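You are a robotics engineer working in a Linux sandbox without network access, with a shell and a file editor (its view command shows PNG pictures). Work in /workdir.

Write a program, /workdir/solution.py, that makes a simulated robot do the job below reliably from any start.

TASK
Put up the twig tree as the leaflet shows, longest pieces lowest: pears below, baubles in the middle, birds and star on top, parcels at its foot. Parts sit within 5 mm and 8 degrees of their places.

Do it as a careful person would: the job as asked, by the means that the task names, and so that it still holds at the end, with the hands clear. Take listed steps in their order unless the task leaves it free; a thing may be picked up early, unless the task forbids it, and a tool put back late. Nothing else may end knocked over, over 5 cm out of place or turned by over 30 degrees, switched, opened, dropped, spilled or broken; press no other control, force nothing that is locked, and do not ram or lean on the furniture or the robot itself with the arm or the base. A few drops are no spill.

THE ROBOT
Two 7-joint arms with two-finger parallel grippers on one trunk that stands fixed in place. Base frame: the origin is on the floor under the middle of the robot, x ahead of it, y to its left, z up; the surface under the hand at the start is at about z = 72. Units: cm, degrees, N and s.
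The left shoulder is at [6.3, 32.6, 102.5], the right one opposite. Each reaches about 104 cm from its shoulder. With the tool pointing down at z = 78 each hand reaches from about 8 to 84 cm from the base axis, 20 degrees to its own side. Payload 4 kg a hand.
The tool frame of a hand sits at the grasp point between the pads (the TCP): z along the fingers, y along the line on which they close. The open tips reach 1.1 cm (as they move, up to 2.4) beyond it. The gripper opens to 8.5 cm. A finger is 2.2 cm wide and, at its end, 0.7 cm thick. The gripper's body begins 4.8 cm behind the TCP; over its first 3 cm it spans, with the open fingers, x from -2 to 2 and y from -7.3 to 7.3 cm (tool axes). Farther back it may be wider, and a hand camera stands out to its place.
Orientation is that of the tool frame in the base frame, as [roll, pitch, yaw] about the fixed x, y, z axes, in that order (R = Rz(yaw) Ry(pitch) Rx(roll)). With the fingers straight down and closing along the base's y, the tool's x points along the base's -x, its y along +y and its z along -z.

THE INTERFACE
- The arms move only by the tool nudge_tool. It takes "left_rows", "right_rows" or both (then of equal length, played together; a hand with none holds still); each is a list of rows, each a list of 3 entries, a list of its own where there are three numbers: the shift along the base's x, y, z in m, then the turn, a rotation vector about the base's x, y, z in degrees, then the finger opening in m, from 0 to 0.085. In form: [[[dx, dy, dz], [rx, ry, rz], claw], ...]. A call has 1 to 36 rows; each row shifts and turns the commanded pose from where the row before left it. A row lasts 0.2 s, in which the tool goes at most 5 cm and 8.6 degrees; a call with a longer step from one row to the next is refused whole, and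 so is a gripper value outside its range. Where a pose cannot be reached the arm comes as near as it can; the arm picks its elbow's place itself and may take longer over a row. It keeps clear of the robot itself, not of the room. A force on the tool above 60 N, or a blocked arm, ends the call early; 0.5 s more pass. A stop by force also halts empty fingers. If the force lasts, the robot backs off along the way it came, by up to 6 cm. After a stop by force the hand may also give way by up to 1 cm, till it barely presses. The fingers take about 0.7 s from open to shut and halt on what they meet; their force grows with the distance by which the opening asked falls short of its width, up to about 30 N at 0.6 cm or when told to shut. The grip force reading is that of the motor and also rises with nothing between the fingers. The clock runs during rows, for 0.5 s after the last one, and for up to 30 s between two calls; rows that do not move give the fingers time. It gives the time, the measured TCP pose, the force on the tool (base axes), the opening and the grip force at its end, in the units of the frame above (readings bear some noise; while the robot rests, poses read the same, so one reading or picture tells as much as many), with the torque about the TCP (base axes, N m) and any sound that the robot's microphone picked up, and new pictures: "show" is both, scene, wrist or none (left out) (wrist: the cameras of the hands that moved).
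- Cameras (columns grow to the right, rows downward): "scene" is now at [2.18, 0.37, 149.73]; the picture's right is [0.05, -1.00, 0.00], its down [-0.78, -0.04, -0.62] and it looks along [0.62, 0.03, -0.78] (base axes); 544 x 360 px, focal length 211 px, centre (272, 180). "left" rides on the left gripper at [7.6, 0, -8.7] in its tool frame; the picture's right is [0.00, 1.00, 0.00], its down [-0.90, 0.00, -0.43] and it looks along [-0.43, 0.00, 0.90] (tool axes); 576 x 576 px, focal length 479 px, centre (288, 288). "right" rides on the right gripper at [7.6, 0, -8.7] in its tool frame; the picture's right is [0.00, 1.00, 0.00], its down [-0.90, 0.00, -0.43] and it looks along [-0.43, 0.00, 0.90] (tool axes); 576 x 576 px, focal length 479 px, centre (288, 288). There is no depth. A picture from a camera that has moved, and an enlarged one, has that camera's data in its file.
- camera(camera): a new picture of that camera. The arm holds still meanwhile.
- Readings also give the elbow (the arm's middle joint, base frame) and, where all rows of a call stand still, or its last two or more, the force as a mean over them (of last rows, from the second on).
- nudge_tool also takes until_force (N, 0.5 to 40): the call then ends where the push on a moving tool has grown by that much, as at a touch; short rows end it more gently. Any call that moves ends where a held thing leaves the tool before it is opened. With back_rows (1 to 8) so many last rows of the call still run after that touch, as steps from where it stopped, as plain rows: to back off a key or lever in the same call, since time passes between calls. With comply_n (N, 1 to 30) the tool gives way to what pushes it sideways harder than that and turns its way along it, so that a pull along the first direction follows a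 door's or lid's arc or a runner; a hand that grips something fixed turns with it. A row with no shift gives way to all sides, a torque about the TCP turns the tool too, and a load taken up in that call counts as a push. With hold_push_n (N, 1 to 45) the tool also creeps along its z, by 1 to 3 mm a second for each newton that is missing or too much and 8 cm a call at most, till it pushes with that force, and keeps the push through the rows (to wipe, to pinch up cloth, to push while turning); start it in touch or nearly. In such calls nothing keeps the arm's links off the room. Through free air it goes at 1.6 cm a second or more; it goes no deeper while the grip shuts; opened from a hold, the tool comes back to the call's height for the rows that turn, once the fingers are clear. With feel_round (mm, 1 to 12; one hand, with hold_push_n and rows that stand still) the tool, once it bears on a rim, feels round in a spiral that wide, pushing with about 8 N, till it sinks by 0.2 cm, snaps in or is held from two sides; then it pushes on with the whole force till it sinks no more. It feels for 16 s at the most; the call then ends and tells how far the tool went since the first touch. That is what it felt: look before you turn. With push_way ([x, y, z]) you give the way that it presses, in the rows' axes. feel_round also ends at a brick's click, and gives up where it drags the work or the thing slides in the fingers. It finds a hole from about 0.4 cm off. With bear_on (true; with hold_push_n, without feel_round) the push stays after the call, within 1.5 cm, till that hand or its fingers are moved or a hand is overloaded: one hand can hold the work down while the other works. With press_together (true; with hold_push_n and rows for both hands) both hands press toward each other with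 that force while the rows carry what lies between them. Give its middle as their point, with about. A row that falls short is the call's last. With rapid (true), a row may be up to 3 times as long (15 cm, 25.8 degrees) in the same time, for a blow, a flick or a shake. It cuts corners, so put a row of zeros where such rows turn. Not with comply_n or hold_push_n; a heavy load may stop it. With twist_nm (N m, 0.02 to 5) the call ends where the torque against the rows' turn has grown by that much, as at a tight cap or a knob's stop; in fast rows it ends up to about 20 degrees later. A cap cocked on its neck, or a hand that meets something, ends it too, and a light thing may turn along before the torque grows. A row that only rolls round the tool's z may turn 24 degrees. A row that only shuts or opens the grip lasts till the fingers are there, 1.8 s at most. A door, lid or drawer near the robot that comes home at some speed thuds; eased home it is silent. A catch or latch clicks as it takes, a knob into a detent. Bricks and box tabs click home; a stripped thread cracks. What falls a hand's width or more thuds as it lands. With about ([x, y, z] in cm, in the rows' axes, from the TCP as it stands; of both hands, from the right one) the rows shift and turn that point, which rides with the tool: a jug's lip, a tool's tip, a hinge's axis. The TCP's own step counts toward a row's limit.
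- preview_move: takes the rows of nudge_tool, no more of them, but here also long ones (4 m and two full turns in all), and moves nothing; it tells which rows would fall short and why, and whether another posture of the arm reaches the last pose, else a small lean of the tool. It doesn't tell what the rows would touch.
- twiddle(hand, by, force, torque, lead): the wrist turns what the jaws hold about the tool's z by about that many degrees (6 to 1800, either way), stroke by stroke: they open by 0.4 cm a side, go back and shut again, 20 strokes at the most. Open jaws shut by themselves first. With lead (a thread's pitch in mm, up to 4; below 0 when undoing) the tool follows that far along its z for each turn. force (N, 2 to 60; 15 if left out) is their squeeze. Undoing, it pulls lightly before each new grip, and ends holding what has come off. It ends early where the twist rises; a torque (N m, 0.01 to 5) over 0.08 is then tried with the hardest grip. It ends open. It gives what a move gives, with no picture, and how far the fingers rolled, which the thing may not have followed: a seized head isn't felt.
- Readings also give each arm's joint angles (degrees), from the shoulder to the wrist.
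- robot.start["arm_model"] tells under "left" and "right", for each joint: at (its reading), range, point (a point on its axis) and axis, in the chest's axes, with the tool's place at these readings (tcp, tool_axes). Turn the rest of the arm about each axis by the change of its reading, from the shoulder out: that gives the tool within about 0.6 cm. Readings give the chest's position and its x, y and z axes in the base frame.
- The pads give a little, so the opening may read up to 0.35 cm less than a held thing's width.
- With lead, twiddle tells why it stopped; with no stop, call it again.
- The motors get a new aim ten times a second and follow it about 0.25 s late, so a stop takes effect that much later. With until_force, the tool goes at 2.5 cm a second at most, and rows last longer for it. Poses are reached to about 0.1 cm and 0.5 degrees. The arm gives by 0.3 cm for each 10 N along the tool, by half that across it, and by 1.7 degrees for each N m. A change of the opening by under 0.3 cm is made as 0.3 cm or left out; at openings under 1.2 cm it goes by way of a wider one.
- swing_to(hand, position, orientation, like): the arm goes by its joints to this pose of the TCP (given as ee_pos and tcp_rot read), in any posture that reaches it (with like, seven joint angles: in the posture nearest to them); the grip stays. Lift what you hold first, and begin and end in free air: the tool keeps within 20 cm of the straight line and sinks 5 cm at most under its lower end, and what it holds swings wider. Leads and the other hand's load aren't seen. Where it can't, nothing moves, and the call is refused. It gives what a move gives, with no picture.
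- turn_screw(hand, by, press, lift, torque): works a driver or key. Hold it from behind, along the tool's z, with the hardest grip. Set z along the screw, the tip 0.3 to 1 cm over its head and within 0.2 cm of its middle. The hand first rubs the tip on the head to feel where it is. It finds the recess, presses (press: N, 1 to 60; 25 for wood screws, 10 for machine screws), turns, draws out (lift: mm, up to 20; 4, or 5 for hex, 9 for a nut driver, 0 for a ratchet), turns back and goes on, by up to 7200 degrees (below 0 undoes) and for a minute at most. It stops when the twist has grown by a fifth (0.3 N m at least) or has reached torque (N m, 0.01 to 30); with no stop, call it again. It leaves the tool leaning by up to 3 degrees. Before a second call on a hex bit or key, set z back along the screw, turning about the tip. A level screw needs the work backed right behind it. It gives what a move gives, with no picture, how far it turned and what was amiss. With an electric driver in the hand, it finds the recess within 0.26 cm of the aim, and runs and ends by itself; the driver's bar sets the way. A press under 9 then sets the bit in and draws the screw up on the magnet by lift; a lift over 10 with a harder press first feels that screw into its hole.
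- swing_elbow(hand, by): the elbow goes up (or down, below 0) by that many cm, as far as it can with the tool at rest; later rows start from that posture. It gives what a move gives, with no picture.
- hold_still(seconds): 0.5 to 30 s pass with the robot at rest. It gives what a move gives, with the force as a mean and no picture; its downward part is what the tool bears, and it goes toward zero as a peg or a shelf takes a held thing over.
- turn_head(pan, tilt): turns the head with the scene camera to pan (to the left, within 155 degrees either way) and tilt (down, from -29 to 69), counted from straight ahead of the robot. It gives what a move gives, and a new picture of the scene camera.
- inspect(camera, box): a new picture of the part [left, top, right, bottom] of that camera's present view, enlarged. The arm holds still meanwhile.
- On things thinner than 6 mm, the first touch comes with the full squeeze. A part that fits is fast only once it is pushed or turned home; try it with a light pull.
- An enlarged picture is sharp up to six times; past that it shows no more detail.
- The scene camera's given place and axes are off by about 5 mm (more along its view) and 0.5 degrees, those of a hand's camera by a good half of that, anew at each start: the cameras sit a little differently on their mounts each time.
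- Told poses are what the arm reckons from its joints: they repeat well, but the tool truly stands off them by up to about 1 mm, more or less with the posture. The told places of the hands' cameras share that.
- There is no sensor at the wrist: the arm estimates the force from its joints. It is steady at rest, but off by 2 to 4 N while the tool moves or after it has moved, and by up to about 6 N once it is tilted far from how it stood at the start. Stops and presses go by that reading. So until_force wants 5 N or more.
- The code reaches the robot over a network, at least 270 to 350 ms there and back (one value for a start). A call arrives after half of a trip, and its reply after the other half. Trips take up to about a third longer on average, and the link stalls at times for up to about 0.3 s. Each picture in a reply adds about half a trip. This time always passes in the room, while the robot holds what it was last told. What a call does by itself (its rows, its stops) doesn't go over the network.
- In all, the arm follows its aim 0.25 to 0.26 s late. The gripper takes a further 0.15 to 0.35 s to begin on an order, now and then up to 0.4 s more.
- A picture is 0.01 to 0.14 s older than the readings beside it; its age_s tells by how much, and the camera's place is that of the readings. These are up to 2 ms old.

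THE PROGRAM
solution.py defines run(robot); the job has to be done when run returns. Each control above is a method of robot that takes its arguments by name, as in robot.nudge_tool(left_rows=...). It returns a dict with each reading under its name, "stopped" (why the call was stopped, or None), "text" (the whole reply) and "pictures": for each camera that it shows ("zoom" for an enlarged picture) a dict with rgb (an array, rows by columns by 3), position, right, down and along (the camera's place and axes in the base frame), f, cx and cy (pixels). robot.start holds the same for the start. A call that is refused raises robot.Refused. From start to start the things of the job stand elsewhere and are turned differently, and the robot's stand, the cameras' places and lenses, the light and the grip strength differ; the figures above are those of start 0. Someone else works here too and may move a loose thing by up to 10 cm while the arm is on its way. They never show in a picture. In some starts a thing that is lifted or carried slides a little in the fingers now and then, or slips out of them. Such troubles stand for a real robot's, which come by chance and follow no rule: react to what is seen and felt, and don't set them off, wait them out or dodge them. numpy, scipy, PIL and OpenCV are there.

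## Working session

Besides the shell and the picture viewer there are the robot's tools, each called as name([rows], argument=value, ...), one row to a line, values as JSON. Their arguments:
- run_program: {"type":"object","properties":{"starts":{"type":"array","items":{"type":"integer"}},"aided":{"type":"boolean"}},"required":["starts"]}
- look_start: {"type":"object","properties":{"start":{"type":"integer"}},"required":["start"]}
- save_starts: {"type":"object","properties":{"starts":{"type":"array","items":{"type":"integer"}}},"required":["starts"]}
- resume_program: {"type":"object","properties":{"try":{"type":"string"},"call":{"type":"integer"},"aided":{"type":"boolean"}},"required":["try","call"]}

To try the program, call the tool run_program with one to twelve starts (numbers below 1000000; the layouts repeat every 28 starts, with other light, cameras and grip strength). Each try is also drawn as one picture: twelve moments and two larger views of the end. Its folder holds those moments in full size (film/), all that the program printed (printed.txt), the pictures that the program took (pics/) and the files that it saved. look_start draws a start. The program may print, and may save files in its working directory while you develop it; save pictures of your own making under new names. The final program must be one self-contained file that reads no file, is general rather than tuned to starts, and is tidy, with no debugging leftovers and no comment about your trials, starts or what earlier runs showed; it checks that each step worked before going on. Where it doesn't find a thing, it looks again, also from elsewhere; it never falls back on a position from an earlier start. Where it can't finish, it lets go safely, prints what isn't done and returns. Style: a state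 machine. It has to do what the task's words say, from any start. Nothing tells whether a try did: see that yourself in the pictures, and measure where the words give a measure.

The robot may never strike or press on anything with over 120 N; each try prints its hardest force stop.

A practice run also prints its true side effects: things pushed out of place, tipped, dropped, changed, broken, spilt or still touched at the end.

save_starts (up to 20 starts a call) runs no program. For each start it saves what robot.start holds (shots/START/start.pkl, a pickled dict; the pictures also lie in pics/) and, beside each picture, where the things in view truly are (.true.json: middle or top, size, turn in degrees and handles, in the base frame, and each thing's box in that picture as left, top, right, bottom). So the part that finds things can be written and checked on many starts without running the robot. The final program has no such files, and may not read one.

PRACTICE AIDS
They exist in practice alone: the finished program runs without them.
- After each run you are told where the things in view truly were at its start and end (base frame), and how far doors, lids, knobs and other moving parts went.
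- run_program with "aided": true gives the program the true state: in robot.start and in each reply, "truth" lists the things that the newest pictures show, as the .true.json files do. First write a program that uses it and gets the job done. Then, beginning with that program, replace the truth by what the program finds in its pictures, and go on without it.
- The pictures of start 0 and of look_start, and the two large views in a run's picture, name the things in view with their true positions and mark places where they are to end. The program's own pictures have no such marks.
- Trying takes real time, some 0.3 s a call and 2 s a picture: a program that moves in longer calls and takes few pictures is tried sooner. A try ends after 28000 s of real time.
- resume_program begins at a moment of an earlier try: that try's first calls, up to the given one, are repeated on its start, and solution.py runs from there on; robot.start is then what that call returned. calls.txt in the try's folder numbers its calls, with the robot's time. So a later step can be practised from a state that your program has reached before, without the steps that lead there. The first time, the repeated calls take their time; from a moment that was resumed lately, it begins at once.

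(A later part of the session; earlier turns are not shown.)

```bash
cd /workdir; grep -n "^class \|^def \|    def " solution.py | sed -n '60,400p' | awk -F: '{printf "%s:%s  ", $1, $2; if (NR%3==0) print ""}' | sed 's/  */ /g' | cut -c1-260
```

```text
450:def pinches(spot, axes, width, depth, cost=0.0, floor=-99.0, firm=True, flush=False) 461:def about(axis, start, step) 466:def parcel_holds() 
471:def stem_holds(heights, width) 478:def trunk_holds(height) 482:def star_holds() 
486:def branch_holds(length) 495:def ornament_holds(height, width, skews=(0,)) 500:def bird_holds() 
509:class Kind 513: def __init__(self, name, shape, anchor, holds=(), folds=1, flat=False) 526: def holds(self) 
528: def room(hold, play) 535: def firm_holds(self) 539: def rests(self) 
550: def apart(self, a, b) 555: def like(self, place, model) 582:class Step 
586: def __init__(self, stage, kind, parent=None, offset=None, depth=0.0) 591: def place(self) 595: def hover(self) 
598: def takes(self, place) 605:def leaflet_steps() 631:class View 
634: def __init__(self, picture, hand) 644: def eye(self) 647: def local(self, points) 
650: def project(self, points) 654: def inside(self, pixels, border=2) 657: def ray(self, pixels) 
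661: def on_level(self, pixels, z) 665: def scale(self, point) 669: def level(self, k) 
680: def ridges(self) 691: def hidden(self, points, others=()) 696:def hidden_from(eye, points, solids) 
708:class Outline 711: def __init__(self, shape, place, view, spacing, others=()) 746:def find_edges(view, pixels, normals, reach) 
765:class Body 770: def __init__(self, shape, place, views, slack=FREE, axes=np.eye(3), pivot=None) 778: def seen(self) 
782: def score(self) 787: def evidence(self) 790: def drift(self) 
794: def move(self, step) 798: def outline(self, view, count, others) 803:def surroundings(body, bodies, others) 
807:def fit(bodies, reaches=(0.5, 0.25, 0.12, 0.06), others=(), loose=(), count=120) 871:def scan(body, views, others, sweep) 874: def agreement(steps, tolerance) 
901:def locate(bodies, others=(), loose=(), sweep=3.0) 904: def attempt(reaches) 909: def restore(state) 
958:def paint_table() 970:def tints(view) 976:def tints_against_table(view) 
984:def silhouette(view, solids, margin) 996:def paint_map(view, table=None, known=()) 1016:def tally(views, maps, corner, step, nx, ny) 
1029:def table_outline(views) 1031: def extent(lines) 1044:def table_margin(table, points) 
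1049:class Volume 1054: def __init__(self, views, low, high, table, known=()) 1071: def peaks(self, paint, width) 
1089: def score(self, kind, rots, origins) 1100: def guesses(self, kind, count, level=None) 1136:def all_turns(count) 
1140:def best_views(views, shape, place, count) 1151:def sighting(volume, kind, place, upright, reaches) 1161:def jolted(kind, place, upright, rng) 
1170:def find(volume, wanted) 1172: def chosen() 1196:def search(views, low, high, table, wanted, known) 
1211:def tumbles(kind) 1220:def find_turn(thing, views, others) 1222: def credit(body) 
1250:class Arm 1254: def __init__(self, robot, name) 1271: def read(self, reply) 
1272: def reading(key) 1280: def corrected(self, camera) 1283: def agree_with(self, view) 
1291: def home(self) 1297: def load_pose(self) 1300: def holds_on(self) 
1304: def check_hold(self) 1310: def chain(self, joints) 1321: def swivel_axes(self, wrist) 
1326: def swivel(self, joints) 1333: def usual(self) 1337: def postures(self, tools, swivel=SWIVEL) 
1339: def between(a, b, axis) 1357: def ease(self, tools) 1364: def follow(self, joints, path) 
1378: def spine(self, tool, joints=None) 1385: def call(self, control, **arguments) 1395: def play(self, path, **options) 
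1406: def slide(self, target, step=2.0, **options) 1410: def grip(self, opening) 1414: def swing(self, target) 
1420: def set_elbow(self, joints) 1428: def masks(self) 1434: def clouds(self) 
1440: def picture(self, target=None, radius=np.inf) 1459: def look_at_fingers(self) 1474: def sight_base(self, base, views) 
1488:def joint_room(joints) 1492:def swing_and_roll(a, b) 1498:def glide(a, b, step=4.0, turn_step=8.0, laps=0) 
1516:class Clutter 1520: def __init__(self, clouds, free=False) 1526: def room(self, shape, place, table=True) 
1538: def arm_room(self, spine) 1543: def hand_room(self, arm, tool) 1549:class Router 
1552: def __init__(self, arm, goal, clutter) 1558: def line(self, a, b) 1560: def clear(tool) 
1575: def detours(self) 1577: def raised(end, z, back) 1598: def leg(self, joints, tool, path) 
1618: def legs(self, joints, tool, path) 1628: def route(self, then=(), tries=None) 1657:class Thing 
1660: def __init__(self, kind, place, merit=0.0, upright=False) 1664: def solid(self) 1668: def centre(self) 
1672: def cloud(self) 1676: def overlaps(self, other) 1678: def within(a, b) 
1685: def settle(self) 1694:class Scene 1697: def __init__(self) 
1702: def base(self) 1706: def tree(self) 1710: def loose(self) 
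1713: def add(self, things) 1720: def open_steps(self) 1725: def claim(self) 
1731: def holds_for(self, thing) 1740: def solids(self, without=()) 1743: def clutter(self, without=(), more=()) 
1747: def clouds_to_come(self, stage) 1751: def move_tree(self, motion) 1763:def ranked(costs, surcharge, limit=6000) 
1775:def shortfall(room, least, plenty, weight) 1780:def poise(arm, tools) 1788:def arm_crowding(arm, tools, clutter) 
1792:class Berths 1795: def __init__(self, arm, kind, place, holds, clutter, dislike) 1809: def crowding(self, tool, hold) 
1819: def best(self, k) 1829:def good_holds(*berths) 1831: def surcharge(k) 
1840:class Pick(NamedTuple) 1847:class Exchange(NamedTuple) 1859:def cheapest(options) 
1863:def off_line(points, a, b) 1870:class Planner 1873: def __init__(self, scene, arms) 
1876: def dislike(self, arm, tools) 1884: def berths(self, arm, kind, place, holds, clutter) 1887: def picks(self, arm, thing, holds, clutter, *further) 
1893: def best_pick(self, thing, holds, clutter) 1896: def any_pick(self, thing, more=(), without=()) 1900: def hemming(self, part) 
1907: def makeshift_pick(self, thing) 1915: def pick_for(self, thing, step, more=()) 1928: def berth(self, arm, place) 
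1932: def handing(self, arm, step) 1938: def exchange(self, giver, kind, givens, seat, clutter) 1941: def giving_hand(k) 
1945: def closeness(index) 1965: def meeting(self, giver, given, taken, clutter) 1967: def crowding(k) 
1986: def viewpoints(self, arm, points, eyes, costs) 1988: def surcharge(k) 2007: def in_the_way(self, site) 
2018: def site(self, stuck) 2020: def clearing(k) 2035: def haul(self, site) 
2048: def free_spots(self, arm, site) 2063: def resting_place(self, arm, site) 2066: def laid(rest, spot) 
2070: def later_cost(place) 2100:class Astray(Trouble) 2103: def __init__(self, thing) 
2108:def must(stopped) 2113:class Worker 2116: def __init__(self, robot) 
2125: def route(self, arm, goal, then=(), tries=None) 2135: def drive(self, arm, route) 2149: def travel(self, arm, goal, then=(), make_way=True) 
2160: def park(self, arm) 2170: def clearest(self, arm, paths) 2175: def swing_home(self, arm) 
2177: def way(by) 2188: def back_off(self, arm) 2190: def room(way) 
2199: def view_from(self, arm, points, distances, azimuths, elevations, across=()) 2216: def views_around(self, centre, distance=28, elevations=(65, 50, 80, 35), radius=np.inf) 2227: def survey_views(self, round_) 
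2244: def confirm(self, thing, views, slack=None) 2255: def examine(self, part) 2263: def take_stock(self, views, low, high, top=82, least=LIKELY) 
2276: def find_again(self, thing, views, low, high) 2288: def missing(self, kinds) 2295: def base_views(self, arm, base) 
2305: def calibrate(self, views) 2324: def held_body(self, arm, views) 2332: def bearer_body(step, views) 
2338: def measure(self, arm, views, step=None) 2353: def close_in(arm, grasp) 2359: def close_on(arm, thing, hold) 
2367: def let_go(self, arm, back=STANDOFF) 2373: def take(self, pick) 2388: def lift(self, arm) 
2396: def draw_base(self, arm, site) 2407: def hand_over(self, giver, exchange) 2432: def watch(self, arm, step, earlier) 
2441: def side_views(arm, step, watched) 2445: def joint_views(self, arm, step, watched) 2448: def line_up(self, arm, step, watched, earlier) 
2462: def seat(self, arm, step) 2485: def push_home(arm, step, feel) 2494: def sits_right(self, part, step, views) 
2503: def still_sits(self, step, views) 2509: def sight_tree(self, views) 2520: def inspect_tree(self) 
2541: def put_down(self, arm, site) 2565:class Job 2568: def __init__(self, robot) 
2578: def run(self) 2592: def holder(self) 2596: def tumbled(self) 
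2600: def prepare(self) 2608: def survey(self) 2622: def choose(self) 
2649: def examine(self) 2655: def rearrange(self) 2673: def shift(self, pick) 
2677: def make_room(self) 2700: def move_base(self) 2707: def pick_up(self) 
2714: def carry(self) 2726: def hand_over(self) 2731: def seat(self) 
2737: def verify(self) 2743: def put_down(self) 2752: def recover(self) 
2769: def look_again(self) 2778: def inspect(self) 2786: def finish(self) 
2803:def run(robot) 
```

View /workdir/runs/040_start479/film.png

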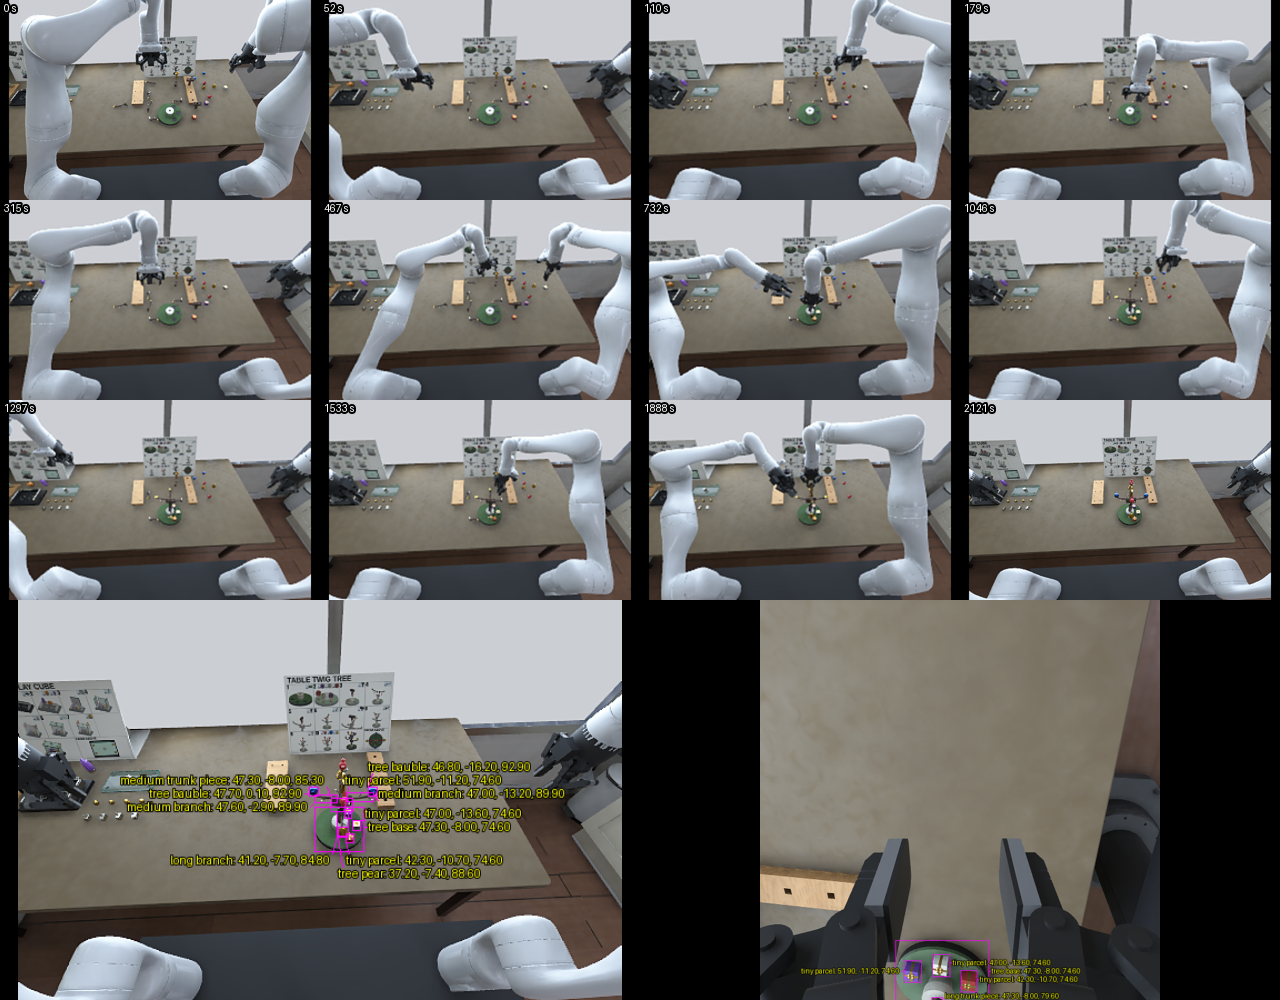

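```bash
cd /workdir; sed -n 2100,2804p solution.py
```

```text
class Astray(Trouble):
    """A thing is not where it was thought to be."""

    def __init__(self, thing):
        super().__init__(f"the {thing.kind.name} is not where it was")
        self.thing = thing


def must(stopped):
    if stopped:
        raise Trouble(f"a move was stopped: {stopped}")


class Worker:
    """The two arms at work in the scene."""

    def __init__(self, robot):
        self.arms = left, right = [Arm(robot, "left"), Arm(robot, "right")]
        left.other, right.other = right, left
        self.scene = Scene()
        self.planner = Planner(self.scene, self.arms)
        self.aim = None

    # Moving.

    def route(self, arm, goal, then=(), tries=None):
        """A way to the goal, if the other arm leaves the hand room there and at the pose that follows.
        Ways are planned for the usual posture, so an arm that has fallen into another is first swung home."""
        if not arm.usual:
            self.swing_home(arm)
        other = Clutter(arm.other.clouds(), free=True)
        if min(other.hand_room(arm, tool) for tool in [goal, *then[:1]]) < 1.5:
            return None
        return Router(arm, goal, self.scene.clutter(more=arm.other.clouds())).route(then, tries)

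    def drive(self, arm, route):
        """Goes along a route, with a rest at each corner. The elbow is swung where a leg asks for it."""
        path = []
        for posture, leg in route:
            if path and (posture is not None or not leg):
                must(arm.play(path))
                off, askew = gap(arm.tool, path[-1])
                if off > 0.8 or askew > 3:
                    raise Trouble(f"the {arm.name} arm fell short of its aim")
                path = []
            if posture is not None:
                arm.set_elbow(posture)
            path += path[-1:] + leg

    def travel(self, arm, goal, then=(), make_way=True):
        """Takes the hand to a pose. If there is no way, the other arm and then this one go home first."""
        self.aim = arm, goal
        for parked in [None] + [arm.other] * make_way + [arm]:
            if parked:
                self.park(parked)
            route = self.route(arm, goal, then, tries=22 if make_way and not parked else None)
            if route:
                return self.drive(arm, route)
        raise Trouble(f"the {arm.name} arm finds no way")

    def park(self, arm):
        """Takes the arm to its home, in its usual posture."""
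        if gap(arm.tool, arm.home)[0] < 1 and abs(arm.swivel(arm.joints) - SWIVEL) < 20:
            return
        route = self.route(arm, arm.home)
        if route:
            self.drive(arm, route)
        else:
            self.swing_home(arm)

    def clearest(self, arm, paths):
        """The one of these paths that leaves the hand and its load the most room."""
        clutter = self.scene.clutter(more=arm.other.clouds())
        return min(paths, key=lambda path: sum((AMPLE - clutter.hand_room(arm, tool)) ** 4 for tool in path))

    def swing_home(self, arm):
        """Takes the hand up and toward its home by the clearest way, without turning it, and swings the rest."""
        def way(by):
            first = shifted(arm.tool, by)
            above = shifted(first, max(107 - first[2, 3], 0) * EZ)
            aside = shifted(above, 0.5 * (arm.home - above)[:3, 3] * [1, 1, 0])
            return glide(arm.tool, first, 2) + glide(first, above, 2) + glide(above, aside, 2)

        ways = map(way, [0 * EZ, -7 * arm.tool[:3, 2], *(10 * directions(24)[:12])])
        must(arm.play(self.clearest(arm, ways), until_force=25))
        arm.swing(shifted(arm.home, 8 * EZ))
        must(arm.slide(arm.home, 4))

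    def back_off(self, arm):
        """Draws the hand back or up, whichever is clearer."""
        def room(way):
            return round(min(clutter.hand_room(arm, tool) for tool in glide(arm.tool, way, 1.2)), 1)

        clutter = self.scene.clutter(more=arm.other.clouds())
        ways = [shifted(arm.tool, LIFT * EZ), backed(arm.tool, LIFT)][::1 if arm.load else -1]
        arm.slide(max(ways, key=room), 1.0, until_force=25)

    # Looking.

    def view_from(self, arm, points, distances, azimuths, elevations, across=()):
        """Takes the hand's camera to where it sees these points, from one of these sides (the first are preferred),
        looking across the sight lines from some other eyes if it can. Tells whether it got there."""
        sides = list(itertools.product(distances, azimuths, elevations))
        eyes = [points.mean(0) + distance * bearing(azimuth, elevation) for distance, azimuth, elevation in sides]
        costs = np.array([0.05 * abs(distance - distances[0]) + 0.04 * abs(elevation - elevations[0])
                          for distance, _, elevation in sides])
        for eye in across:
            costs += 3 * (unit(eyes - points.mean(0)) @ unit(eye - points.mean(0))) ** 2
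        for tool in itertools.islice(self.planner.viewpoints(arm, points, eyes, costs), 0, 40, 3):
            route = self.route(arm, tool, tries=22)
            if route:
                self.aim = arm, tool
                self.drive(arm, route)
                return True
        return False

    def views_around(self, centre, distance=28, elevations=(65, 50, 80, 35), radius=np.inf):
        """Pictures of a place from four sides, by the empty hands that get there; enlarged to show this radius."""
        views, points = [], centre + min(radius / 14, 1) * np.vstack([square(3, 0), square(7, 0)])
        for side in (135, 45, -45, -135):
            azimuths = side + np.arange(-30, 31, 15)
            for arm in sorted(self.arms, key=lambda arm: -arm.side * (centre[1] + 0.15 * side)):
                if not arm.load and self.view_from(arm, points, (distance, distance + 7), azimuths, elevations):
                    views.append(arm.picture(centre, radius))
                    break
        return views

    def survey_views(self, round_):
        """Pictures of the whole table, each round from other places."""
        views, nudge = [], np.array([(0, 0, 0), (5, -7, -3), (-3, 5, 2)][round_ % 3])
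        for arm in self.arms:
            self.park(arm.other)
            for k, x in enumerate((36, 48, 60, 70)):
                for y in (46, 28, 10)[::-1 if k % 2 else 1]:
                    lean = turn(EY * -(15 if x + nudge[0] > 62 else 0))
                    stations = (pose(nudge * [1, arm.side, 1] + (x, y * arm.side, z), lean @ DOWN) for z in (100, 107))
                    clutter = self.scene.clutter()
                    routes = (self.route(arm, s, tries=12) for s in stations if clutter.hand_room(arm, s) > 2)
                    route = next(filter(None, routes), None)
                    if route:
                        self.drive(arm, route)
                        views.append(arm.picture())
        return views

    def confirm(self, thing, views, slack=None):
        """Fits a resting thing anew. Tells whether it is there, or None if the views show too little of it."""
        slack = slack or ((0.4, 0.4, 0.06, 0.3, 0.3, 8) if thing.upright else (0.4, 0.4, 0.08, 4, 4, 8))
        body = Body(*thing.solid, best_views(views, *thing.solid, 4), slack)
        locate([body], self.scene.solids([thing]))
        if body.seen < GLIMPSE:
            return None
        if body.score > CONFIRMED:
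            thing.pose = thing.kind.like(body.pose, thing.pose)
        return body.score > CONFIRMED

    def examine(self, part):
        """Finds which way up a small part lies, from enlarged pictures."""
        views = self.views_around(part.centre, 25, (30, 40, 50, 62, 76), 3.2)
        found = find_turn(part, views, self.scene.solids([part]))
        if len(views) > 1 and found.merit > CONFIRMED:
            part.pose, part.upright = found.pose, found.upright
            part.settle()

    def take_stock(self, views, low, high, top=82, least=LIKELY):
        """Checks what is known to lie in a part of the table against new pictures, and looks there for the rest."""
        scene = self.scene
        low, high = np.maximum(low, scene.table[0]), np.minimum(high, scene.table[1])
        for thing in [scene.base] * bool(scene.base) + [t for t in scene.things if t.kind in RACKS] + scene.loose:
            if table_margin((low, high), thing.centre) > 0 and self.confirm(thing, views) is False:
                self.find_again(thing, views, low - 10 * thing.kind.flat, high + 10 * thing.kind.flat)
        for wanted, bottom, top in (([BASE] + RACKS, 73, 77.5), ([LEAFLET], 73, 80), (PARTS, 72.15, top)):
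            wanted = self.missing(wanted)
            if wanted:
                found = search(views, (*low, bottom), (*high, top), scene.table, wanted, scene.things)
                scene.add([thing for thing in found if thing.merit > least])

    def find_again(self, thing, views, low, high):
        """Forgets a part that is gone from its place; the base or a rack is followed to its new place."""
        scene = self.scene
        if not thing.kind.flat:
            return scene.things.remove(thing)
        riders = scene.tree if thing is scene.base else [thing]
        known = [other for other in scene.things if other.kind.flat and other not in riders]
        for found in search(views, (*low, 73), (*high, 77.5), scene.table, [thing.kind], known):
            motion = found.pose @ inv(thing.pose)
            for rider in riders:
                rider.pose = motion @ rider.pose

    def missing(self, kinds):
        kinds = list(kinds)
        for thing in self.scene.things + [arm.load for arm in self.arms if arm.load]:
            if thing.kind in kinds:
                kinds.remove(thing.kind)
        return kinds

    def base_views(self, arm, base):
        """Pictures of the base from the robot's side of it, in ways that differ widely."""
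        self.park(arm.other)
        points, views = apply(base.pose, ring(7, 2, 6)), []
        for swing, elevation in ((-65, 40), (-30, 72), (0, 38), (45, 52), (0, 84)):
            azimuths = 180 + arm.side * swing + np.array([0, -12, 12])
            if self.view_from(arm, points, (27, 33), azimuths, np.minimum(elevation + np.array([0, 8, -6, 16]), 88)):
                views.append(arm.picture())
        return views

    def calibrate(self, views):
        """Finds the table and the base in these views, and adjusts both hands so that they see the base alike."""
        table = table_outline(views)
        base = next(iter(search(views, (*table[0], 73), (*table[1], 77.5), table, [BASE], [])), None)
        if not base:
            raise Trouble("the base is not to be seen")
        places = [arm.sight_base(base, self.base_views(arm, base)) for arm in self.arms]
        if gap(*places)[0] > 0.8:
            raise Trouble("the base has moved")
        middle = np.r_[np.mean(places, axis=0)[:2, 3], TABLE]
        for arm, place in zip(self.arms, places):
            arm.offset = middle - place[:3, 3]
            arm.tool = shifted(arm.tool, arm.offset)
        for view in views:
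            view.pose = view.hand.corrected(view.told)
        base.pose = yawed(yaw_of(places[0]), middle)
        self.scene.table = table
        self.scene.add([base])

    def held_body(self, arm, views):
        """What the arm holds, ready to be fitted: the pads fix it across, but it may slide and turn along them."""
        arm.check_hold()
        across, askew = (0.04, 0.6) if arm.hold.flush else (0.08, 5.0)
        return Body(arm.load.kind.shape, arm.tool @ inv(arm.hold.squared()), views,
                    (0.25, across, 0.25, askew, 6, askew), arm.tool[:3, :3], arm.hold.spot)

    @staticmethod
    def bearer_body(step, views):
        """The part that a step's part goes on, ready to be fitted. The joints below it leave it some play."""
        bearer, joint = step.parent.part, step.offset[:3, 3]
        slack = (0.25, 0.25, 0.1, 0.4, 0.4, 2) if bearer.kind is BASE else (0.3, 0.3, 0.15, 1, 1, 3)
        return Body(bearer.kind.shape, levelled(bearer.pose, joint), views, slack, pivot=joint)

    def measure(self, arm, views, step=None):
        """Finds how a part sits in the arm's hand and, for a step, where its place is. Tells whether it is seen."""
        bodies = [self.held_body(arm, views)] + ([self.bearer_body(step, views)] if step else [])
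        locate(bodies, self.scene.solids([step and step.parent.part]), [view for view in views if view.hand is not arm])
        if step and bodies[1].score > DOUBTFUL:
            step.parent.part.pose = bodies[1].pose
        elif step and bodies[1].seen > 2 * GLIMPSE:
            raise Astray(step.parent.part)
        if bodies[0].score > DOUBTFUL:
            arm.hold = arm.hold.found_at(inv(arm.load.kind.like(bodies[0].pose, bodies[0].first)) @ arm.tool)
        return bodies[0].score > DOUBTFUL

    # Handling.

    @staticmethod
    def close_in(arm, grasp):
        """Brings the open fingers in along their length."""
        near = backed(grasp, 4)
        must(arm.play(glide(arm.tool, near, 1) + glide(near, grasp, 0.5), until_force=GUARD))

    @staticmethod
    def close_on(arm, thing, hold):
        """Shuts the fingers, and checks by their opening that they have the thing."""
        arm.grip(0)
        if not arm.holds_on() or abs(arm.width - hold.width) > 0.5:
            arm.grip(hold.gape)
            raise Trouble(f"the fingers missed the {thing.kind.name}")
        arm.load, arm.hold = thing, hold

    def let_go(self, arm, back=STANDOFF):
        """Opens the fingers and draws them back."""
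        arm.grip(arm.hold.gape)
        arm.load = None
        must(arm.slide(backed(arm.tool, back), 1.5))

    def take(self, pick):
        """Looks at a thing from near by and grips it. Does nothing, and tells so, if it lies otherwise than planned."""
        _, arm, thing, hold = pick
        planned = thing.pose @ hold.tool
        arm.opening = hold.gape
        self.travel(arm, backed(planned, STANDOFF), [planned, shifted(planned, LIFT * EZ)])
        if not self.confirm(thing, [arm.picture(thing.centre, thing.kind.shape.radius + 2)]):
            raise Astray(thing)
        grasp = lifted_clear(thing.pose @ hold.tool, hold.width, hold.gape, TABLE + 0.12)
        if gap(grasp, planned)[0] > 0.5 or gap(grasp, planned)[1] > 6:
            return False
        self.close_in(arm, grasp)
        self.close_on(arm, thing, hold.found_at(inv(thing.pose) @ grasp))
        return True

    def lift(self, arm):
        """Lifts the load straight out of its place, and on up; to one side if it would be cramped above."""
        self.scene.things.remove(arm.load)
        first, top = shifted(arm.tool, 2 * EZ), shifted(arm.tool, LIFT * EZ)
        asides = [0 * EZ, *ring(3, 0, 12)] if self.scene.clutter().hand_room(arm, top) < 0.4 else [0 * EZ]
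        ways = [[shifted(first, share * ((LIFT - 2) * EZ + by)) for share in (0.25, 0.5, 0.75, 1)] for by in asides]
        must(arm.play(glide(arm.tool, first, 0.5) + self.clearest(arm, ways)))

    def draw_base(self, arm, site):
< truncated lines 298-377 >
...arm.load_pose)[2, 3] * EZ), 0.4))
        else:
            raise Trouble(f"the {part.kind.name} does not go in")
        part.pose, part.upright = arm.load_pose, True
        self.scene.things.append(part)
        self.let_go(arm, 5)
        return self.joint_views(arm, step, watched)

    @staticmethod
    def push_home(arm, step, feel):
        """Lowers the held part into its joint; on the rim it may feel round for the hole. Tells whether it went in."""
        seat = step.place @ arm.hold.tool
        start = shifted(seat, (step.depth + 0.4) * EZ)
        stopped = arm.play([start] * 2 + glide(start, shifted(seat, -0.08 * EZ), 0.2), until_force=8)
        if stopped and feel and step.kind not in ORNAMENTS and arm.tool[2, 3] - seat[2, 3] > 0.15:
            arm.play([arm.tool] * 2, hold_push_n=8, feel_round=4, push_way=[0, 0, -1])
        return arm.tool[2, 3] - seat[2, 3] < 0.2

    def sits_right(self, part, step, views):
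        """Fits a part, and the one that bears it, to the pictures. Tells whether it sits in its place."""
        bodies = [Body(*part.solid, views, (0.25, 0.25, 0.2, 3, 3, 3), pivot=(0, 0, 0)), self.bearer_body(step, views)]
        locate(bodies, self.scene.solids([part, step.parent.part]), views[1:])
        for thing, body in zip((part, step.parent.part), bodies):
            if body.score > DOUBTFUL:
                thing.pose = thing.kind.like(body.pose, thing.pose)
        return bodies[0].score > DOUBTFUL and step.takes(part.pose)

    def still_sits(self, step, views):
        """Whether a step's part is seen in its place; None if the views show too little of it."""
        step.part.pose = step.kind.like(step.place, step.part.pose)
        there = self.confirm(step.part, views, (0.25, 0.25, 0.2, 2, 2, 3))
        return there and step.takes(step.part.pose)

    def sight_tree(self, views):
        """Finds where the tree now stands, and lets the views give way a little till they agree about it."""
        scene, base, before = self.scene, self.scene.base, self.scene.base.pose
        if self.confirm(base, views, (0.3, 0.3, 0.1, 0.3, 0.3, 3)) is False:
            self.find_again(base, views, before[:2, 3] - 22, before[:2, 3] + 22)
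        else:
            motion, base.pose = base.pose @ inv(before), before
            scene.move_tree(motion)
        fit([Body(*part.solid, views, FIXED) for part in scene.tree], (0.4, 0.2, 0.1),
            loose=[([view], VIEW_SLACK) for view in views], count=60)

    def inspect_tree(self):
        """Looks at the tree from all round, and once more from other sides if anything seems amiss.
        What no longer sits in its place is looked for, and counts as loose again."""
        scene = self.scene
        top = max(part.centre[2] for part in scene.tree) + 4
        middle = np.r_[scene.base.pose[:2, 3], (TABLE + top) / 2]
        views, doubted = [], [step for step in scene.steps[1:] if step.part]
        for distance, elevations in ((33, (35, 45, 25, 55)), (28, (60, 50, 70))):
            latest = self.views_around(middle, distance, elevations)
            views += latest
            self.sight_tree(latest)
            doubted = [step for step in doubted if self.still_sits(step, latest) is False]
            if not doubted:
                break
        for step in scene.steps[::-1]:
            borne = [above for above in scene.steps if above.part and above.parent is step]
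            step.sound = step not in doubted or any(above.sound for above in borne)
            if not step.sound and not borne:
                step.part = None
        self.take_stock(views, middle[:2] - 16, middle[:2] + 16, top + 2)

    def put_down(self, arm, site):
        self.measure(arm, [arm.picture()])
        hold, place = self.planner.resting_place(arm, site)
        thing, tool = arm.load, place @ hold.tool
        self.travel(arm, shifted(tool, LIFT * EZ), [tool])
        arm.slide(shifted(tool, -0.1 * EZ), 0.5, until_force=6)
        arm.check_hold()
        thing.pose, thing.upright = place, place[2, 2] > 0.99
        self.scene.add([thing])
        self.let_go(arm)
        if not self.confirm(thing, [arm.picture(thing.centre, thing.kind.shape.radius + 2)]):
            raise Astray(thing)


# ---------------------------------------------------------------------------
# The job, as a state machine.
# ---------------------------------------------------------------------------

State = enum.Enum("State", "PREPARE SURVEY CHOOSE EXAMINE MAKE_ROOM MOVE_BASE REARRANGE PICK_UP CARRY HAND_OVER "
                           "SEAT VERIFY PUT_DOWN RECOVER LOOK_AGAIN INSPECT FINISH DONE")
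MOST_TROUBLES, MOST_STATES, MOST_SURVEYS, MOST_SHIFTS = 40, 700, 8, 8
AWKWARD = 8.5


class Job:
    """Each state is a method that does its part and returns the next state. Trouble leads to RECOVER."""

    def __init__(self, robot):
        self.worker = Worker(robot)
        self.scene, self.planner, self.arms = self.worker.scene, self.worker.planner, self.worker.arms
        self.site = self.pick = self.step = self.exchange = self.trouble = self.suspect = None
        self.placed, self.views = None, []
        self.room_made = self.inspected = False
        self.stuck, self.unsure, self.turn_known = [], [], set()
        self.troubles = self.surveys = self.hauls = self.fumbles = 0
        self.shifts = collections.Counter()

    def run(self):
        state = State.PREPARE
        for count in itertools.count():
            if state is State.DONE:
                return
            if self.troubles > MOST_TROUBLES or count > MOST_STATES:
                state = State.FINISH
            try:
                state = getattr(self, state.name.lower())()
            except (Trouble, ValueError, LookupError) as trouble:
                self.troubles += 1
                self.trouble, state = trouble, State.DONE if state is State.FINISH else State.RECOVER

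    @property
    def holder(self):
        return next((arm for arm in self.arms if arm.load), None)

    @property
    def tumbled(self):
        """The small parts that may lie otherwise than they seem to."""
        return [part for part in self.scene.loose if part.kind in SMALL and part not in self.turn_known]

    def prepare(self):
        """Takes the hands aside, where each camera has a look at its fingers."""
        for arm in self.arms:
            arm.swing(pose((40, 42 * arm.side, 100), DOWN))
        for arm in self.arms:
            arm.look_at_fingers()
        return State.SURVEY

    def survey(self):
        """Looks over the whole table."""
        if self.surveys >= MOST_SURVEYS:
            return State.FINISH
        self.surveys += 1
        views = self.worker.survey_views(self.surveys - 1)
        if not self.scene.base:
            self.worker.calibrate(views)
        self.worker.take_stock(views, *self.scene.table, least=PLAUSIBLE)
        self.unsure = [part for part in self.scene.loose if part.merit < SURE]
        if not self.troubles:
            self.turn_known.update(part for part in self.scene.loose if part.upright and part.merit > SURE)
        return State.CHOOSE

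    def choose(self):
        """Picks the next step of the leaflet and the part for it."""
        scene = self.scene
        if self.holder:
            return State.CARRY
        if not all(arm.fingers for arm in self.arms):
            return State.PREPARE
        if self.unsure:
            self.suspect = self.unsure.pop().centre
            return State.LOOK_AGAIN
        if self.room_made:
            scene.claim()
        if self.tumbled:
            return State.EXAMINE
        if not self.room_made:
            incomplete = self.surveys == 1 and self.worker.missing(PARTS + RACKS + [LEAFLET])
            return State.SURVEY if incomplete or not scene.base else State.MAKE_ROOM
        steps = scene.open_steps()
        if not steps:
            return State.FINISH if self.inspected else State.INSPECT
        options = [(self.planner.pick_for(part, step), step)
                   for step in steps for part in scene.loose if part.kind is step.kind]
        if not options:
            return State.SURVEY
        self.pick, self.step = min(options, key=lambda option: option[0].cost)
        return State.PICK_UP if self.pick.cost < AWKWARD else State.REARRANGE

    def examine(self):
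        part = self.tumbled[0]
        self.turn_known.add(part)
        self.worker.examine(part)
        return State.CHOOSE

    def rearrange(self):
        """The next part lies badly: moves it, or what hems it in, to a better place."""
        scene, planner = self.scene, self.planner
        parts = [part for part in scene.loose if part.kind in [step.kind for step in scene.open_steps()]]
        movable = [part for part in parts if self.shifts[part.kind] < MOST_SHIFTS]
        pick = cheapest(map(planner.any_pick, movable))
        if np.isfinite(self.pick.cost) and (np.isinf(pick.cost) or self.pick.thing in self.shifts):
            return State.PICK_UP
        if np.isinf(pick.cost):
            near = [thing for part in parts for thing in planner.hemming(part) if not self.shifts[thing]]
            pick = cheapest(map(planner.any_pick, near))
        if np.isinf(pick.cost):
            pick = cheapest(map(planner.makeshift_pick, movable))
        if np.isinf(pick.cost):
            self.suspect = parts[0].centre
            raise Trouble(f"the {parts[0].kind.name} cannot be gripped where it lies")
        return self.shift(pick)

    def shift(self, pick):
        self.pick, self.step = pick, None
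        return State.PICK_UP

    def make_room(self):
        """Clears the way for the base to a site within easy reach, and takes away what the tree would shut in."""
        scene, planner = self.scene, self.planner
        self.site = planner.site(self.stuck) if self.hauls < 3 else scene.base.pose[:3, 3]
        if np.linalg.norm(self.site - scene.base.pose[:3, 3]) > 1:
            in_the_way = planner.in_the_way(self.site)
            if not in_the_way:
                return State.MOVE_BASE
            pick = cheapest(planner.any_pick(part) for part in in_the_way if self.shifts[part] < 2)
            if np.isfinite(pick.cost):
                return self.shift(pick)
            self.stuck += in_the_way
            return State.MAKE_ROOM
        for part in scene.loose:
            to_come = scene.clouds_to_come(max(step.stage for step in scene.steps if step.kind is part.kind))
            later = planner.any_pick(part, to_come).cost
            if later > 3 and self.shifts[part] < 2:
                pick = planner.any_pick(part)
                if pick.cost < later - 2:
                    return self.shift(pick)
        self.room_made = True
        return State.CHOOSE

    def move_base(self):
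        pick = self.planner.haul(self.site)
        self.hauls += 1
        if np.isfinite(pick.cost) and self.worker.take(pick):
            self.worker.draw_base(pick.arm, self.site)
        return State.CHOOSE

    def pick_up(self):
        if not self.worker.take(self.pick):
            return State.CHOOSE
        self.worker.lift(self.pick.arm)
        self.fumbles = 0
        return State.CARRY

    def carry(self):
        """Decides where the held part goes: to its place, to the other hand, or back onto the table."""
        arm = self.holder
        if not self.step or self.fumbles > 3 or self.step not in self.scene.open_steps():
            return State.PUT_DOWN
        cost, hold = self.planner.berth(arm, self.step.place) if arm.hold.firm else (np.inf, None)
        if np.isfinite(cost):
            arm.hold = hold
            return State.SEAT
        self.exchange = self.planner.handing(arm, self.step)
        return State.HAND_OVER if np.isfinite(self.exchange.cost) else State.PUT_DOWN

    def hand_over(self):
        self.fumbles += 1
        self.worker.hand_over(self.holder, self.exchange)
        return State.CARRY

    def seat(self):
        self.fumbles += 2
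        self.placed, self.inspected = self.holder.load, False
        self.views = self.worker.seat(self.holder, self.step)
        return State.VERIFY

    def verify(self):
        if not self.worker.sits_right(self.placed, self.step, self.views):
            raise Astray(self.placed)
        self.step.part, self.step.sound = self.placed, True
        return State.CHOOSE

    def put_down(self):
        part = self.holder.load
        if self.step:
            self.scene.poor_spots[part.kind].append(self.pick.hold.spot)
        self.shifts.update([part, part.kind])
        self.turn_known.discard(part)
        self.worker.put_down(self.holder, self.site)
        return State.CHOOSE

    def recover(self):
        """Frees the hands, and works out what has to be looked for."""
        worker, astray = self.worker, getattr(self.trouble, "thing", None)
        if astray:
            self.suspect = astray.centre
        for arm in self.arms:
            if arm.load:
                arm.grip(0)
            if arm.load and not arm.holds_on():
                self.suspect, arm.load = arm.tool[:3, 3], None
        if worker.aim:
            self.planner.failed.append(worker.aim)
            worker.back_off(worker.aim[0])
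        if astray and len(self.scene.tree) > 1 and astray in self.scene.tree + [self.placed]:
            return State.INSPECT
        return State.CHOOSE if self.suspect is None else State.LOOK_AGAIN

    def look_again(self):
        """Looks closely at a part of the table, and then at the tree if it stands near."""
        centre, self.suspect = np.r_[self.suspect[:2], TABLE + 1], None
        if self.holder:
            self.worker.park(self.holder)
        self.worker.take_stock(self.worker.views_around(centre), centre[:2] - 16, centre[:2] + 16)
        near_tree = self.scene.base and np.linalg.norm(self.scene.base.centre - centre) < 16
        return State.INSPECT if near_tree and len(self.scene.tree) > 4 else State.CHOOSE

    def inspect(self):
        self.suspect = None
        if self.holder:
            self.worker.park(self.holder)
        self.worker.inspect_tree()
        self.inspected = True
        return State.CHOOSE

    def finish(self):
        """Puts down what is still held, takes the hands away and tells what is not done."""
        for arm in self.arms:
            for _ in range(3):
                try:
                    if arm.load and arm.holds_on():
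                        self.worker.put_down(arm, self.site)
                    self.worker.park(arm)
                    break
                except Trouble as trouble:
                    self.planner.failed.append(self.worker.aim)
                    print(f"The {arm.name} arm is not yet clear: {trouble}.")
        undone = [step.kind.name for step in self.scene.steps if not (step.part and step.sound)]
        print(f"Not in place: {', '.join(undone)}." if undone else "The tree is up.")
        return State.DONE


def run(robot):
    Job(robot).run()
```

```bash
cd /workdir; ls runs/040_start479/pics | grep png | tr '\n' ' ' | sed 's/\.png//g' | cut -c1-5000; echo; cat runs/040_start479/pics/$(ls runs/040_start479/pics | grep json | sed -n 50p); cat tools/load.py | head -60
```

```text
000_left 000_right 000_scene 006_left 010_right 017_left 020_left 022_left 024_left 027_left 029_left 031_left 034_left 036_left 038_left 041_left 043_left 054_right 056_right 058_right 061_right 063_right 066_right 068_right 071_right 073_right 075_right 078_right 080_right 088_left 090_left 092_left 095_left 097_left 1002_right 1005_right 1006_zoom 1008_right 1009_zoom 1011_right 1012_zoom 1015_right 1016_zoom 1019_left 101_right 1021_left 1024_right 1028_right 107_right 109_right 111_right 114_right 117_left 119_left 121_left 123_left 126_left 128_left 130_right 132_right 136_zoom 138_zoom 140_zoom 142_zoom 148_left 150_left 152_left 155_left 157_left 159_left 161_left 163_left 165_left 167_left 169_left 172_left 179_right 181_right 183_right 185_right 187_right 189_right 192_right 194_right 196_right 198_right 200_right 202_right 205_right 207_right 209_right 212_right 214_left 217_left 219_right 222_right 224_zoom 227_zoom 229_zoom 232_zoom 235_zoom 240_right 244_right 245_zoom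 247_right 248_zoom 252_right 253_zoom 255_zoom 263_right 266_right 267_zoom 269_right 270_zoom 273_right 274_zoom 276_zoom 282_right 285_right 286_zoom 288_right 289_zoom 292_right 293_zoom 295_zoom 301_right 304_right 305_zoom 307_right 308_zoom 311_right 312_zoom 314_zoom 323_left 327_left 328_zoom 330_left 331_zoom 333_left 334_zoom 337_left 338_zoom 345_zoom 350_right 353_right 354_zoom 357_right 358_zoom 361_right 362_zoom 364_zoom 369_right 372_right 373_zoom 375_right 376_zoom 379_right 380_zoom 384_zoom 391_left 394_left 395_zoom 397_left 398_zoom 401_left 402_zoom 406_left 408_left 410_left 412_left 414_left 416_left 418_left 420_left 422_left 424_left 426_left 428_left 438_right 440_right 443_right 445_right 447_right 449_right 451_right 453_right 455_right 457_right 459_right 461_right 464_left 466_left 468_right 470_right 476_left 478_left 480_left 482_left 484_left 486_left 488_left 491_left 493_left 495_left 497_left 499_left 506_right 508_right 510_right 512_right 514_right 516_right 518_right 521_right 523_right 525_right 527_right 529_right 531_left 533_left 535_right 537_right 543_left 545_left 547_left 549_left 551_left 553_left 555_left 557_left 559_left 561_left 563_left 565_left 573_right 575_right 577_right 579_right 581_right 583_right 585_right 587_right 589_right 591_right 593_right 595_right 598_left 600_left 602_right 604_right 610_left 612_left 615_left 617_left 619_left 621_left 623_left 625_left 627_left 629_left 631_left 633_left 643_right 645_right 648_right 650_right 652_right 654_right 656_right 658_right 660_right 662_right 664_right 666_right 669_left 671_left 673_right 675_right 681_left 683_left 685_left 687_left 689_left 691_left 693_left 695_left 697_left 699_left 701_left 703_left 711_right 713_right 715_right 717_right 719_right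 721_right 723_right 725_right 727_right 729_right 731_right 733_right 737_zoom 744_right 748_zoom 749_right 758_left 761_left 762_zoom 764_left 765_zoom 768_left 769_zoom 771_zoom 779_right 783_right 784_zoom 786_right 787_zoom 790_right 791_zoom 793_zoom 798_left 802_zoom 803_left 812_right 815_right 816_zoom 818_right 819_zoom 822_right 823_zoom 825_zoom 830_left 834_zoom 835_left 841_right 845_right 846_zoom 848_right 849_zoom 852_right 853_zoom 856_zoom 862_right 865_right 866_zoom 868_right 869_zoom 872_right 873_zoom 875_zoom 880_right 883_right 884_zoom 886_right 887_zoom 889_right 890_zoom 893_zoom 895_right 896_zoom 898_right 899_zoom 901_right 902_zoom 905_right 906_zoom 908_zoom 913_right 917_right 918_zoom 920_right 921_zoom 924_right 925_zoom 927_zoom 932_right 935_right 936_zoom 938_right 939_zoom 941_right 942_zoom 944_right 945_zoom 948_right 949_zoom 953_zoom 961_right 966_right 967_zoom 969_right 970_zoom 973_right 974_zoom 976_zoom 981_right 984_right 985_zoom 987_right 988_zoom 990_right 991_zoom 994_right 995_zoom 997_zoom 

{"position": [31.7, -11.29, 95.76], "right": [-0.2109, 0.9776, 0.0013], "down": [0.7036, 0.1508, 0.6944], "along": [0.6786, 0.1474, -0.7197], "f": 478.6, "cx": 288.0, "cy": 288.0, "age_s": 0.117}exec(open('/workdir/tools/common.py').read()); exec(open('/workdir/tools/shapefit.py').read())
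class FakeRobot:
    class Refused(Exception): pass
    def __init__(s,n=3): s.start=pickle.load(open(f'/workdir/shots/{n}/start.pkl','rb'))
def arms(n=3):
    r=FakeRobot(n); L,R=Arm(r,'left'),Arm(r,'right'); L.other,R.other=R,L; return {'left':L,'right':R}
ARMS=arms()
def records(d):
    out=[]
    with open(f'/workdir/runs/{d}/log.pkl','rb') as f:
        while True:
            try: out.append(pickle.load(f))
            except EOFError:
                set_tints(out); return out
def set_tints(R):
    for r in [r for r in R if r[0]=='view'][:2]:
        ARMS[r[2]['hand']].table_tint=np.median(tints(mkview(r[2]))[:288].reshape(-1,3),0)
def mkview(r,mount=None):
    a=ARMS[r['hand']]; o=a.other; o.joints,o.tool,o.width=r['ojoints'],r['otool'],r['owidth']; T=r['told']
    v=View(dict(rgb=cv2.imdecode(r['jpg'],1),position=T[:3,3],along=T[:3,2],down=T[:3,1],f=r['f'],cx=r['centre'][0]+.5,cy=r['centre'][1]+.5),a)
    v.pose=shifted(v.told@(r['mount'] if mount is None else mount),r.get('offset',np.zeros(3)) if mount is None else 0); v.masks=[(gripper(r['width']),r['tool'])]+o.masks()
    v.tool,v.width=r['tool'],r['width']; return v
def views_of(d): return [mkview(r[2]) for r in records(d) if r[0]=='view']
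```

```bash
cd /workdir; cat > /tmp/sheet.py <<'EOF'
import sys, cv2, numpy as np
run, out, size, cols = sys.argv[1], sys.argv[2], int(sys.argv[3]), int(sys.argv[4])
ims=[]
for n in sys.argv[5:]:
    im=cv2.imread(f'/workdir/runs/{run}/pics/{n}.png'); im=cv2.resize(im,(size,size),interpolation=cv2.INTER_AREA)
    cv2.putText(im,n,(4,16),0,0.55,(0,255,255),2); ims.append(im)
while len(ims)%cols: ims.append(np.zeros_like(ims[0]))
cv2.imwrite(out,np.vstack([np.hstack(ims[i:i+cols]) for i in range(0,len(ims),cols)]))
EOF
python3 /tmp/sheet.py 040_start479 /tmp/a.png 400 4 345_zoom 384_zoom 402_zoom 410_left 416_left 438_right 445_right 451_right 733_right 737_zoom 748_zoom 771_zoom
```

```text
(no output)
```

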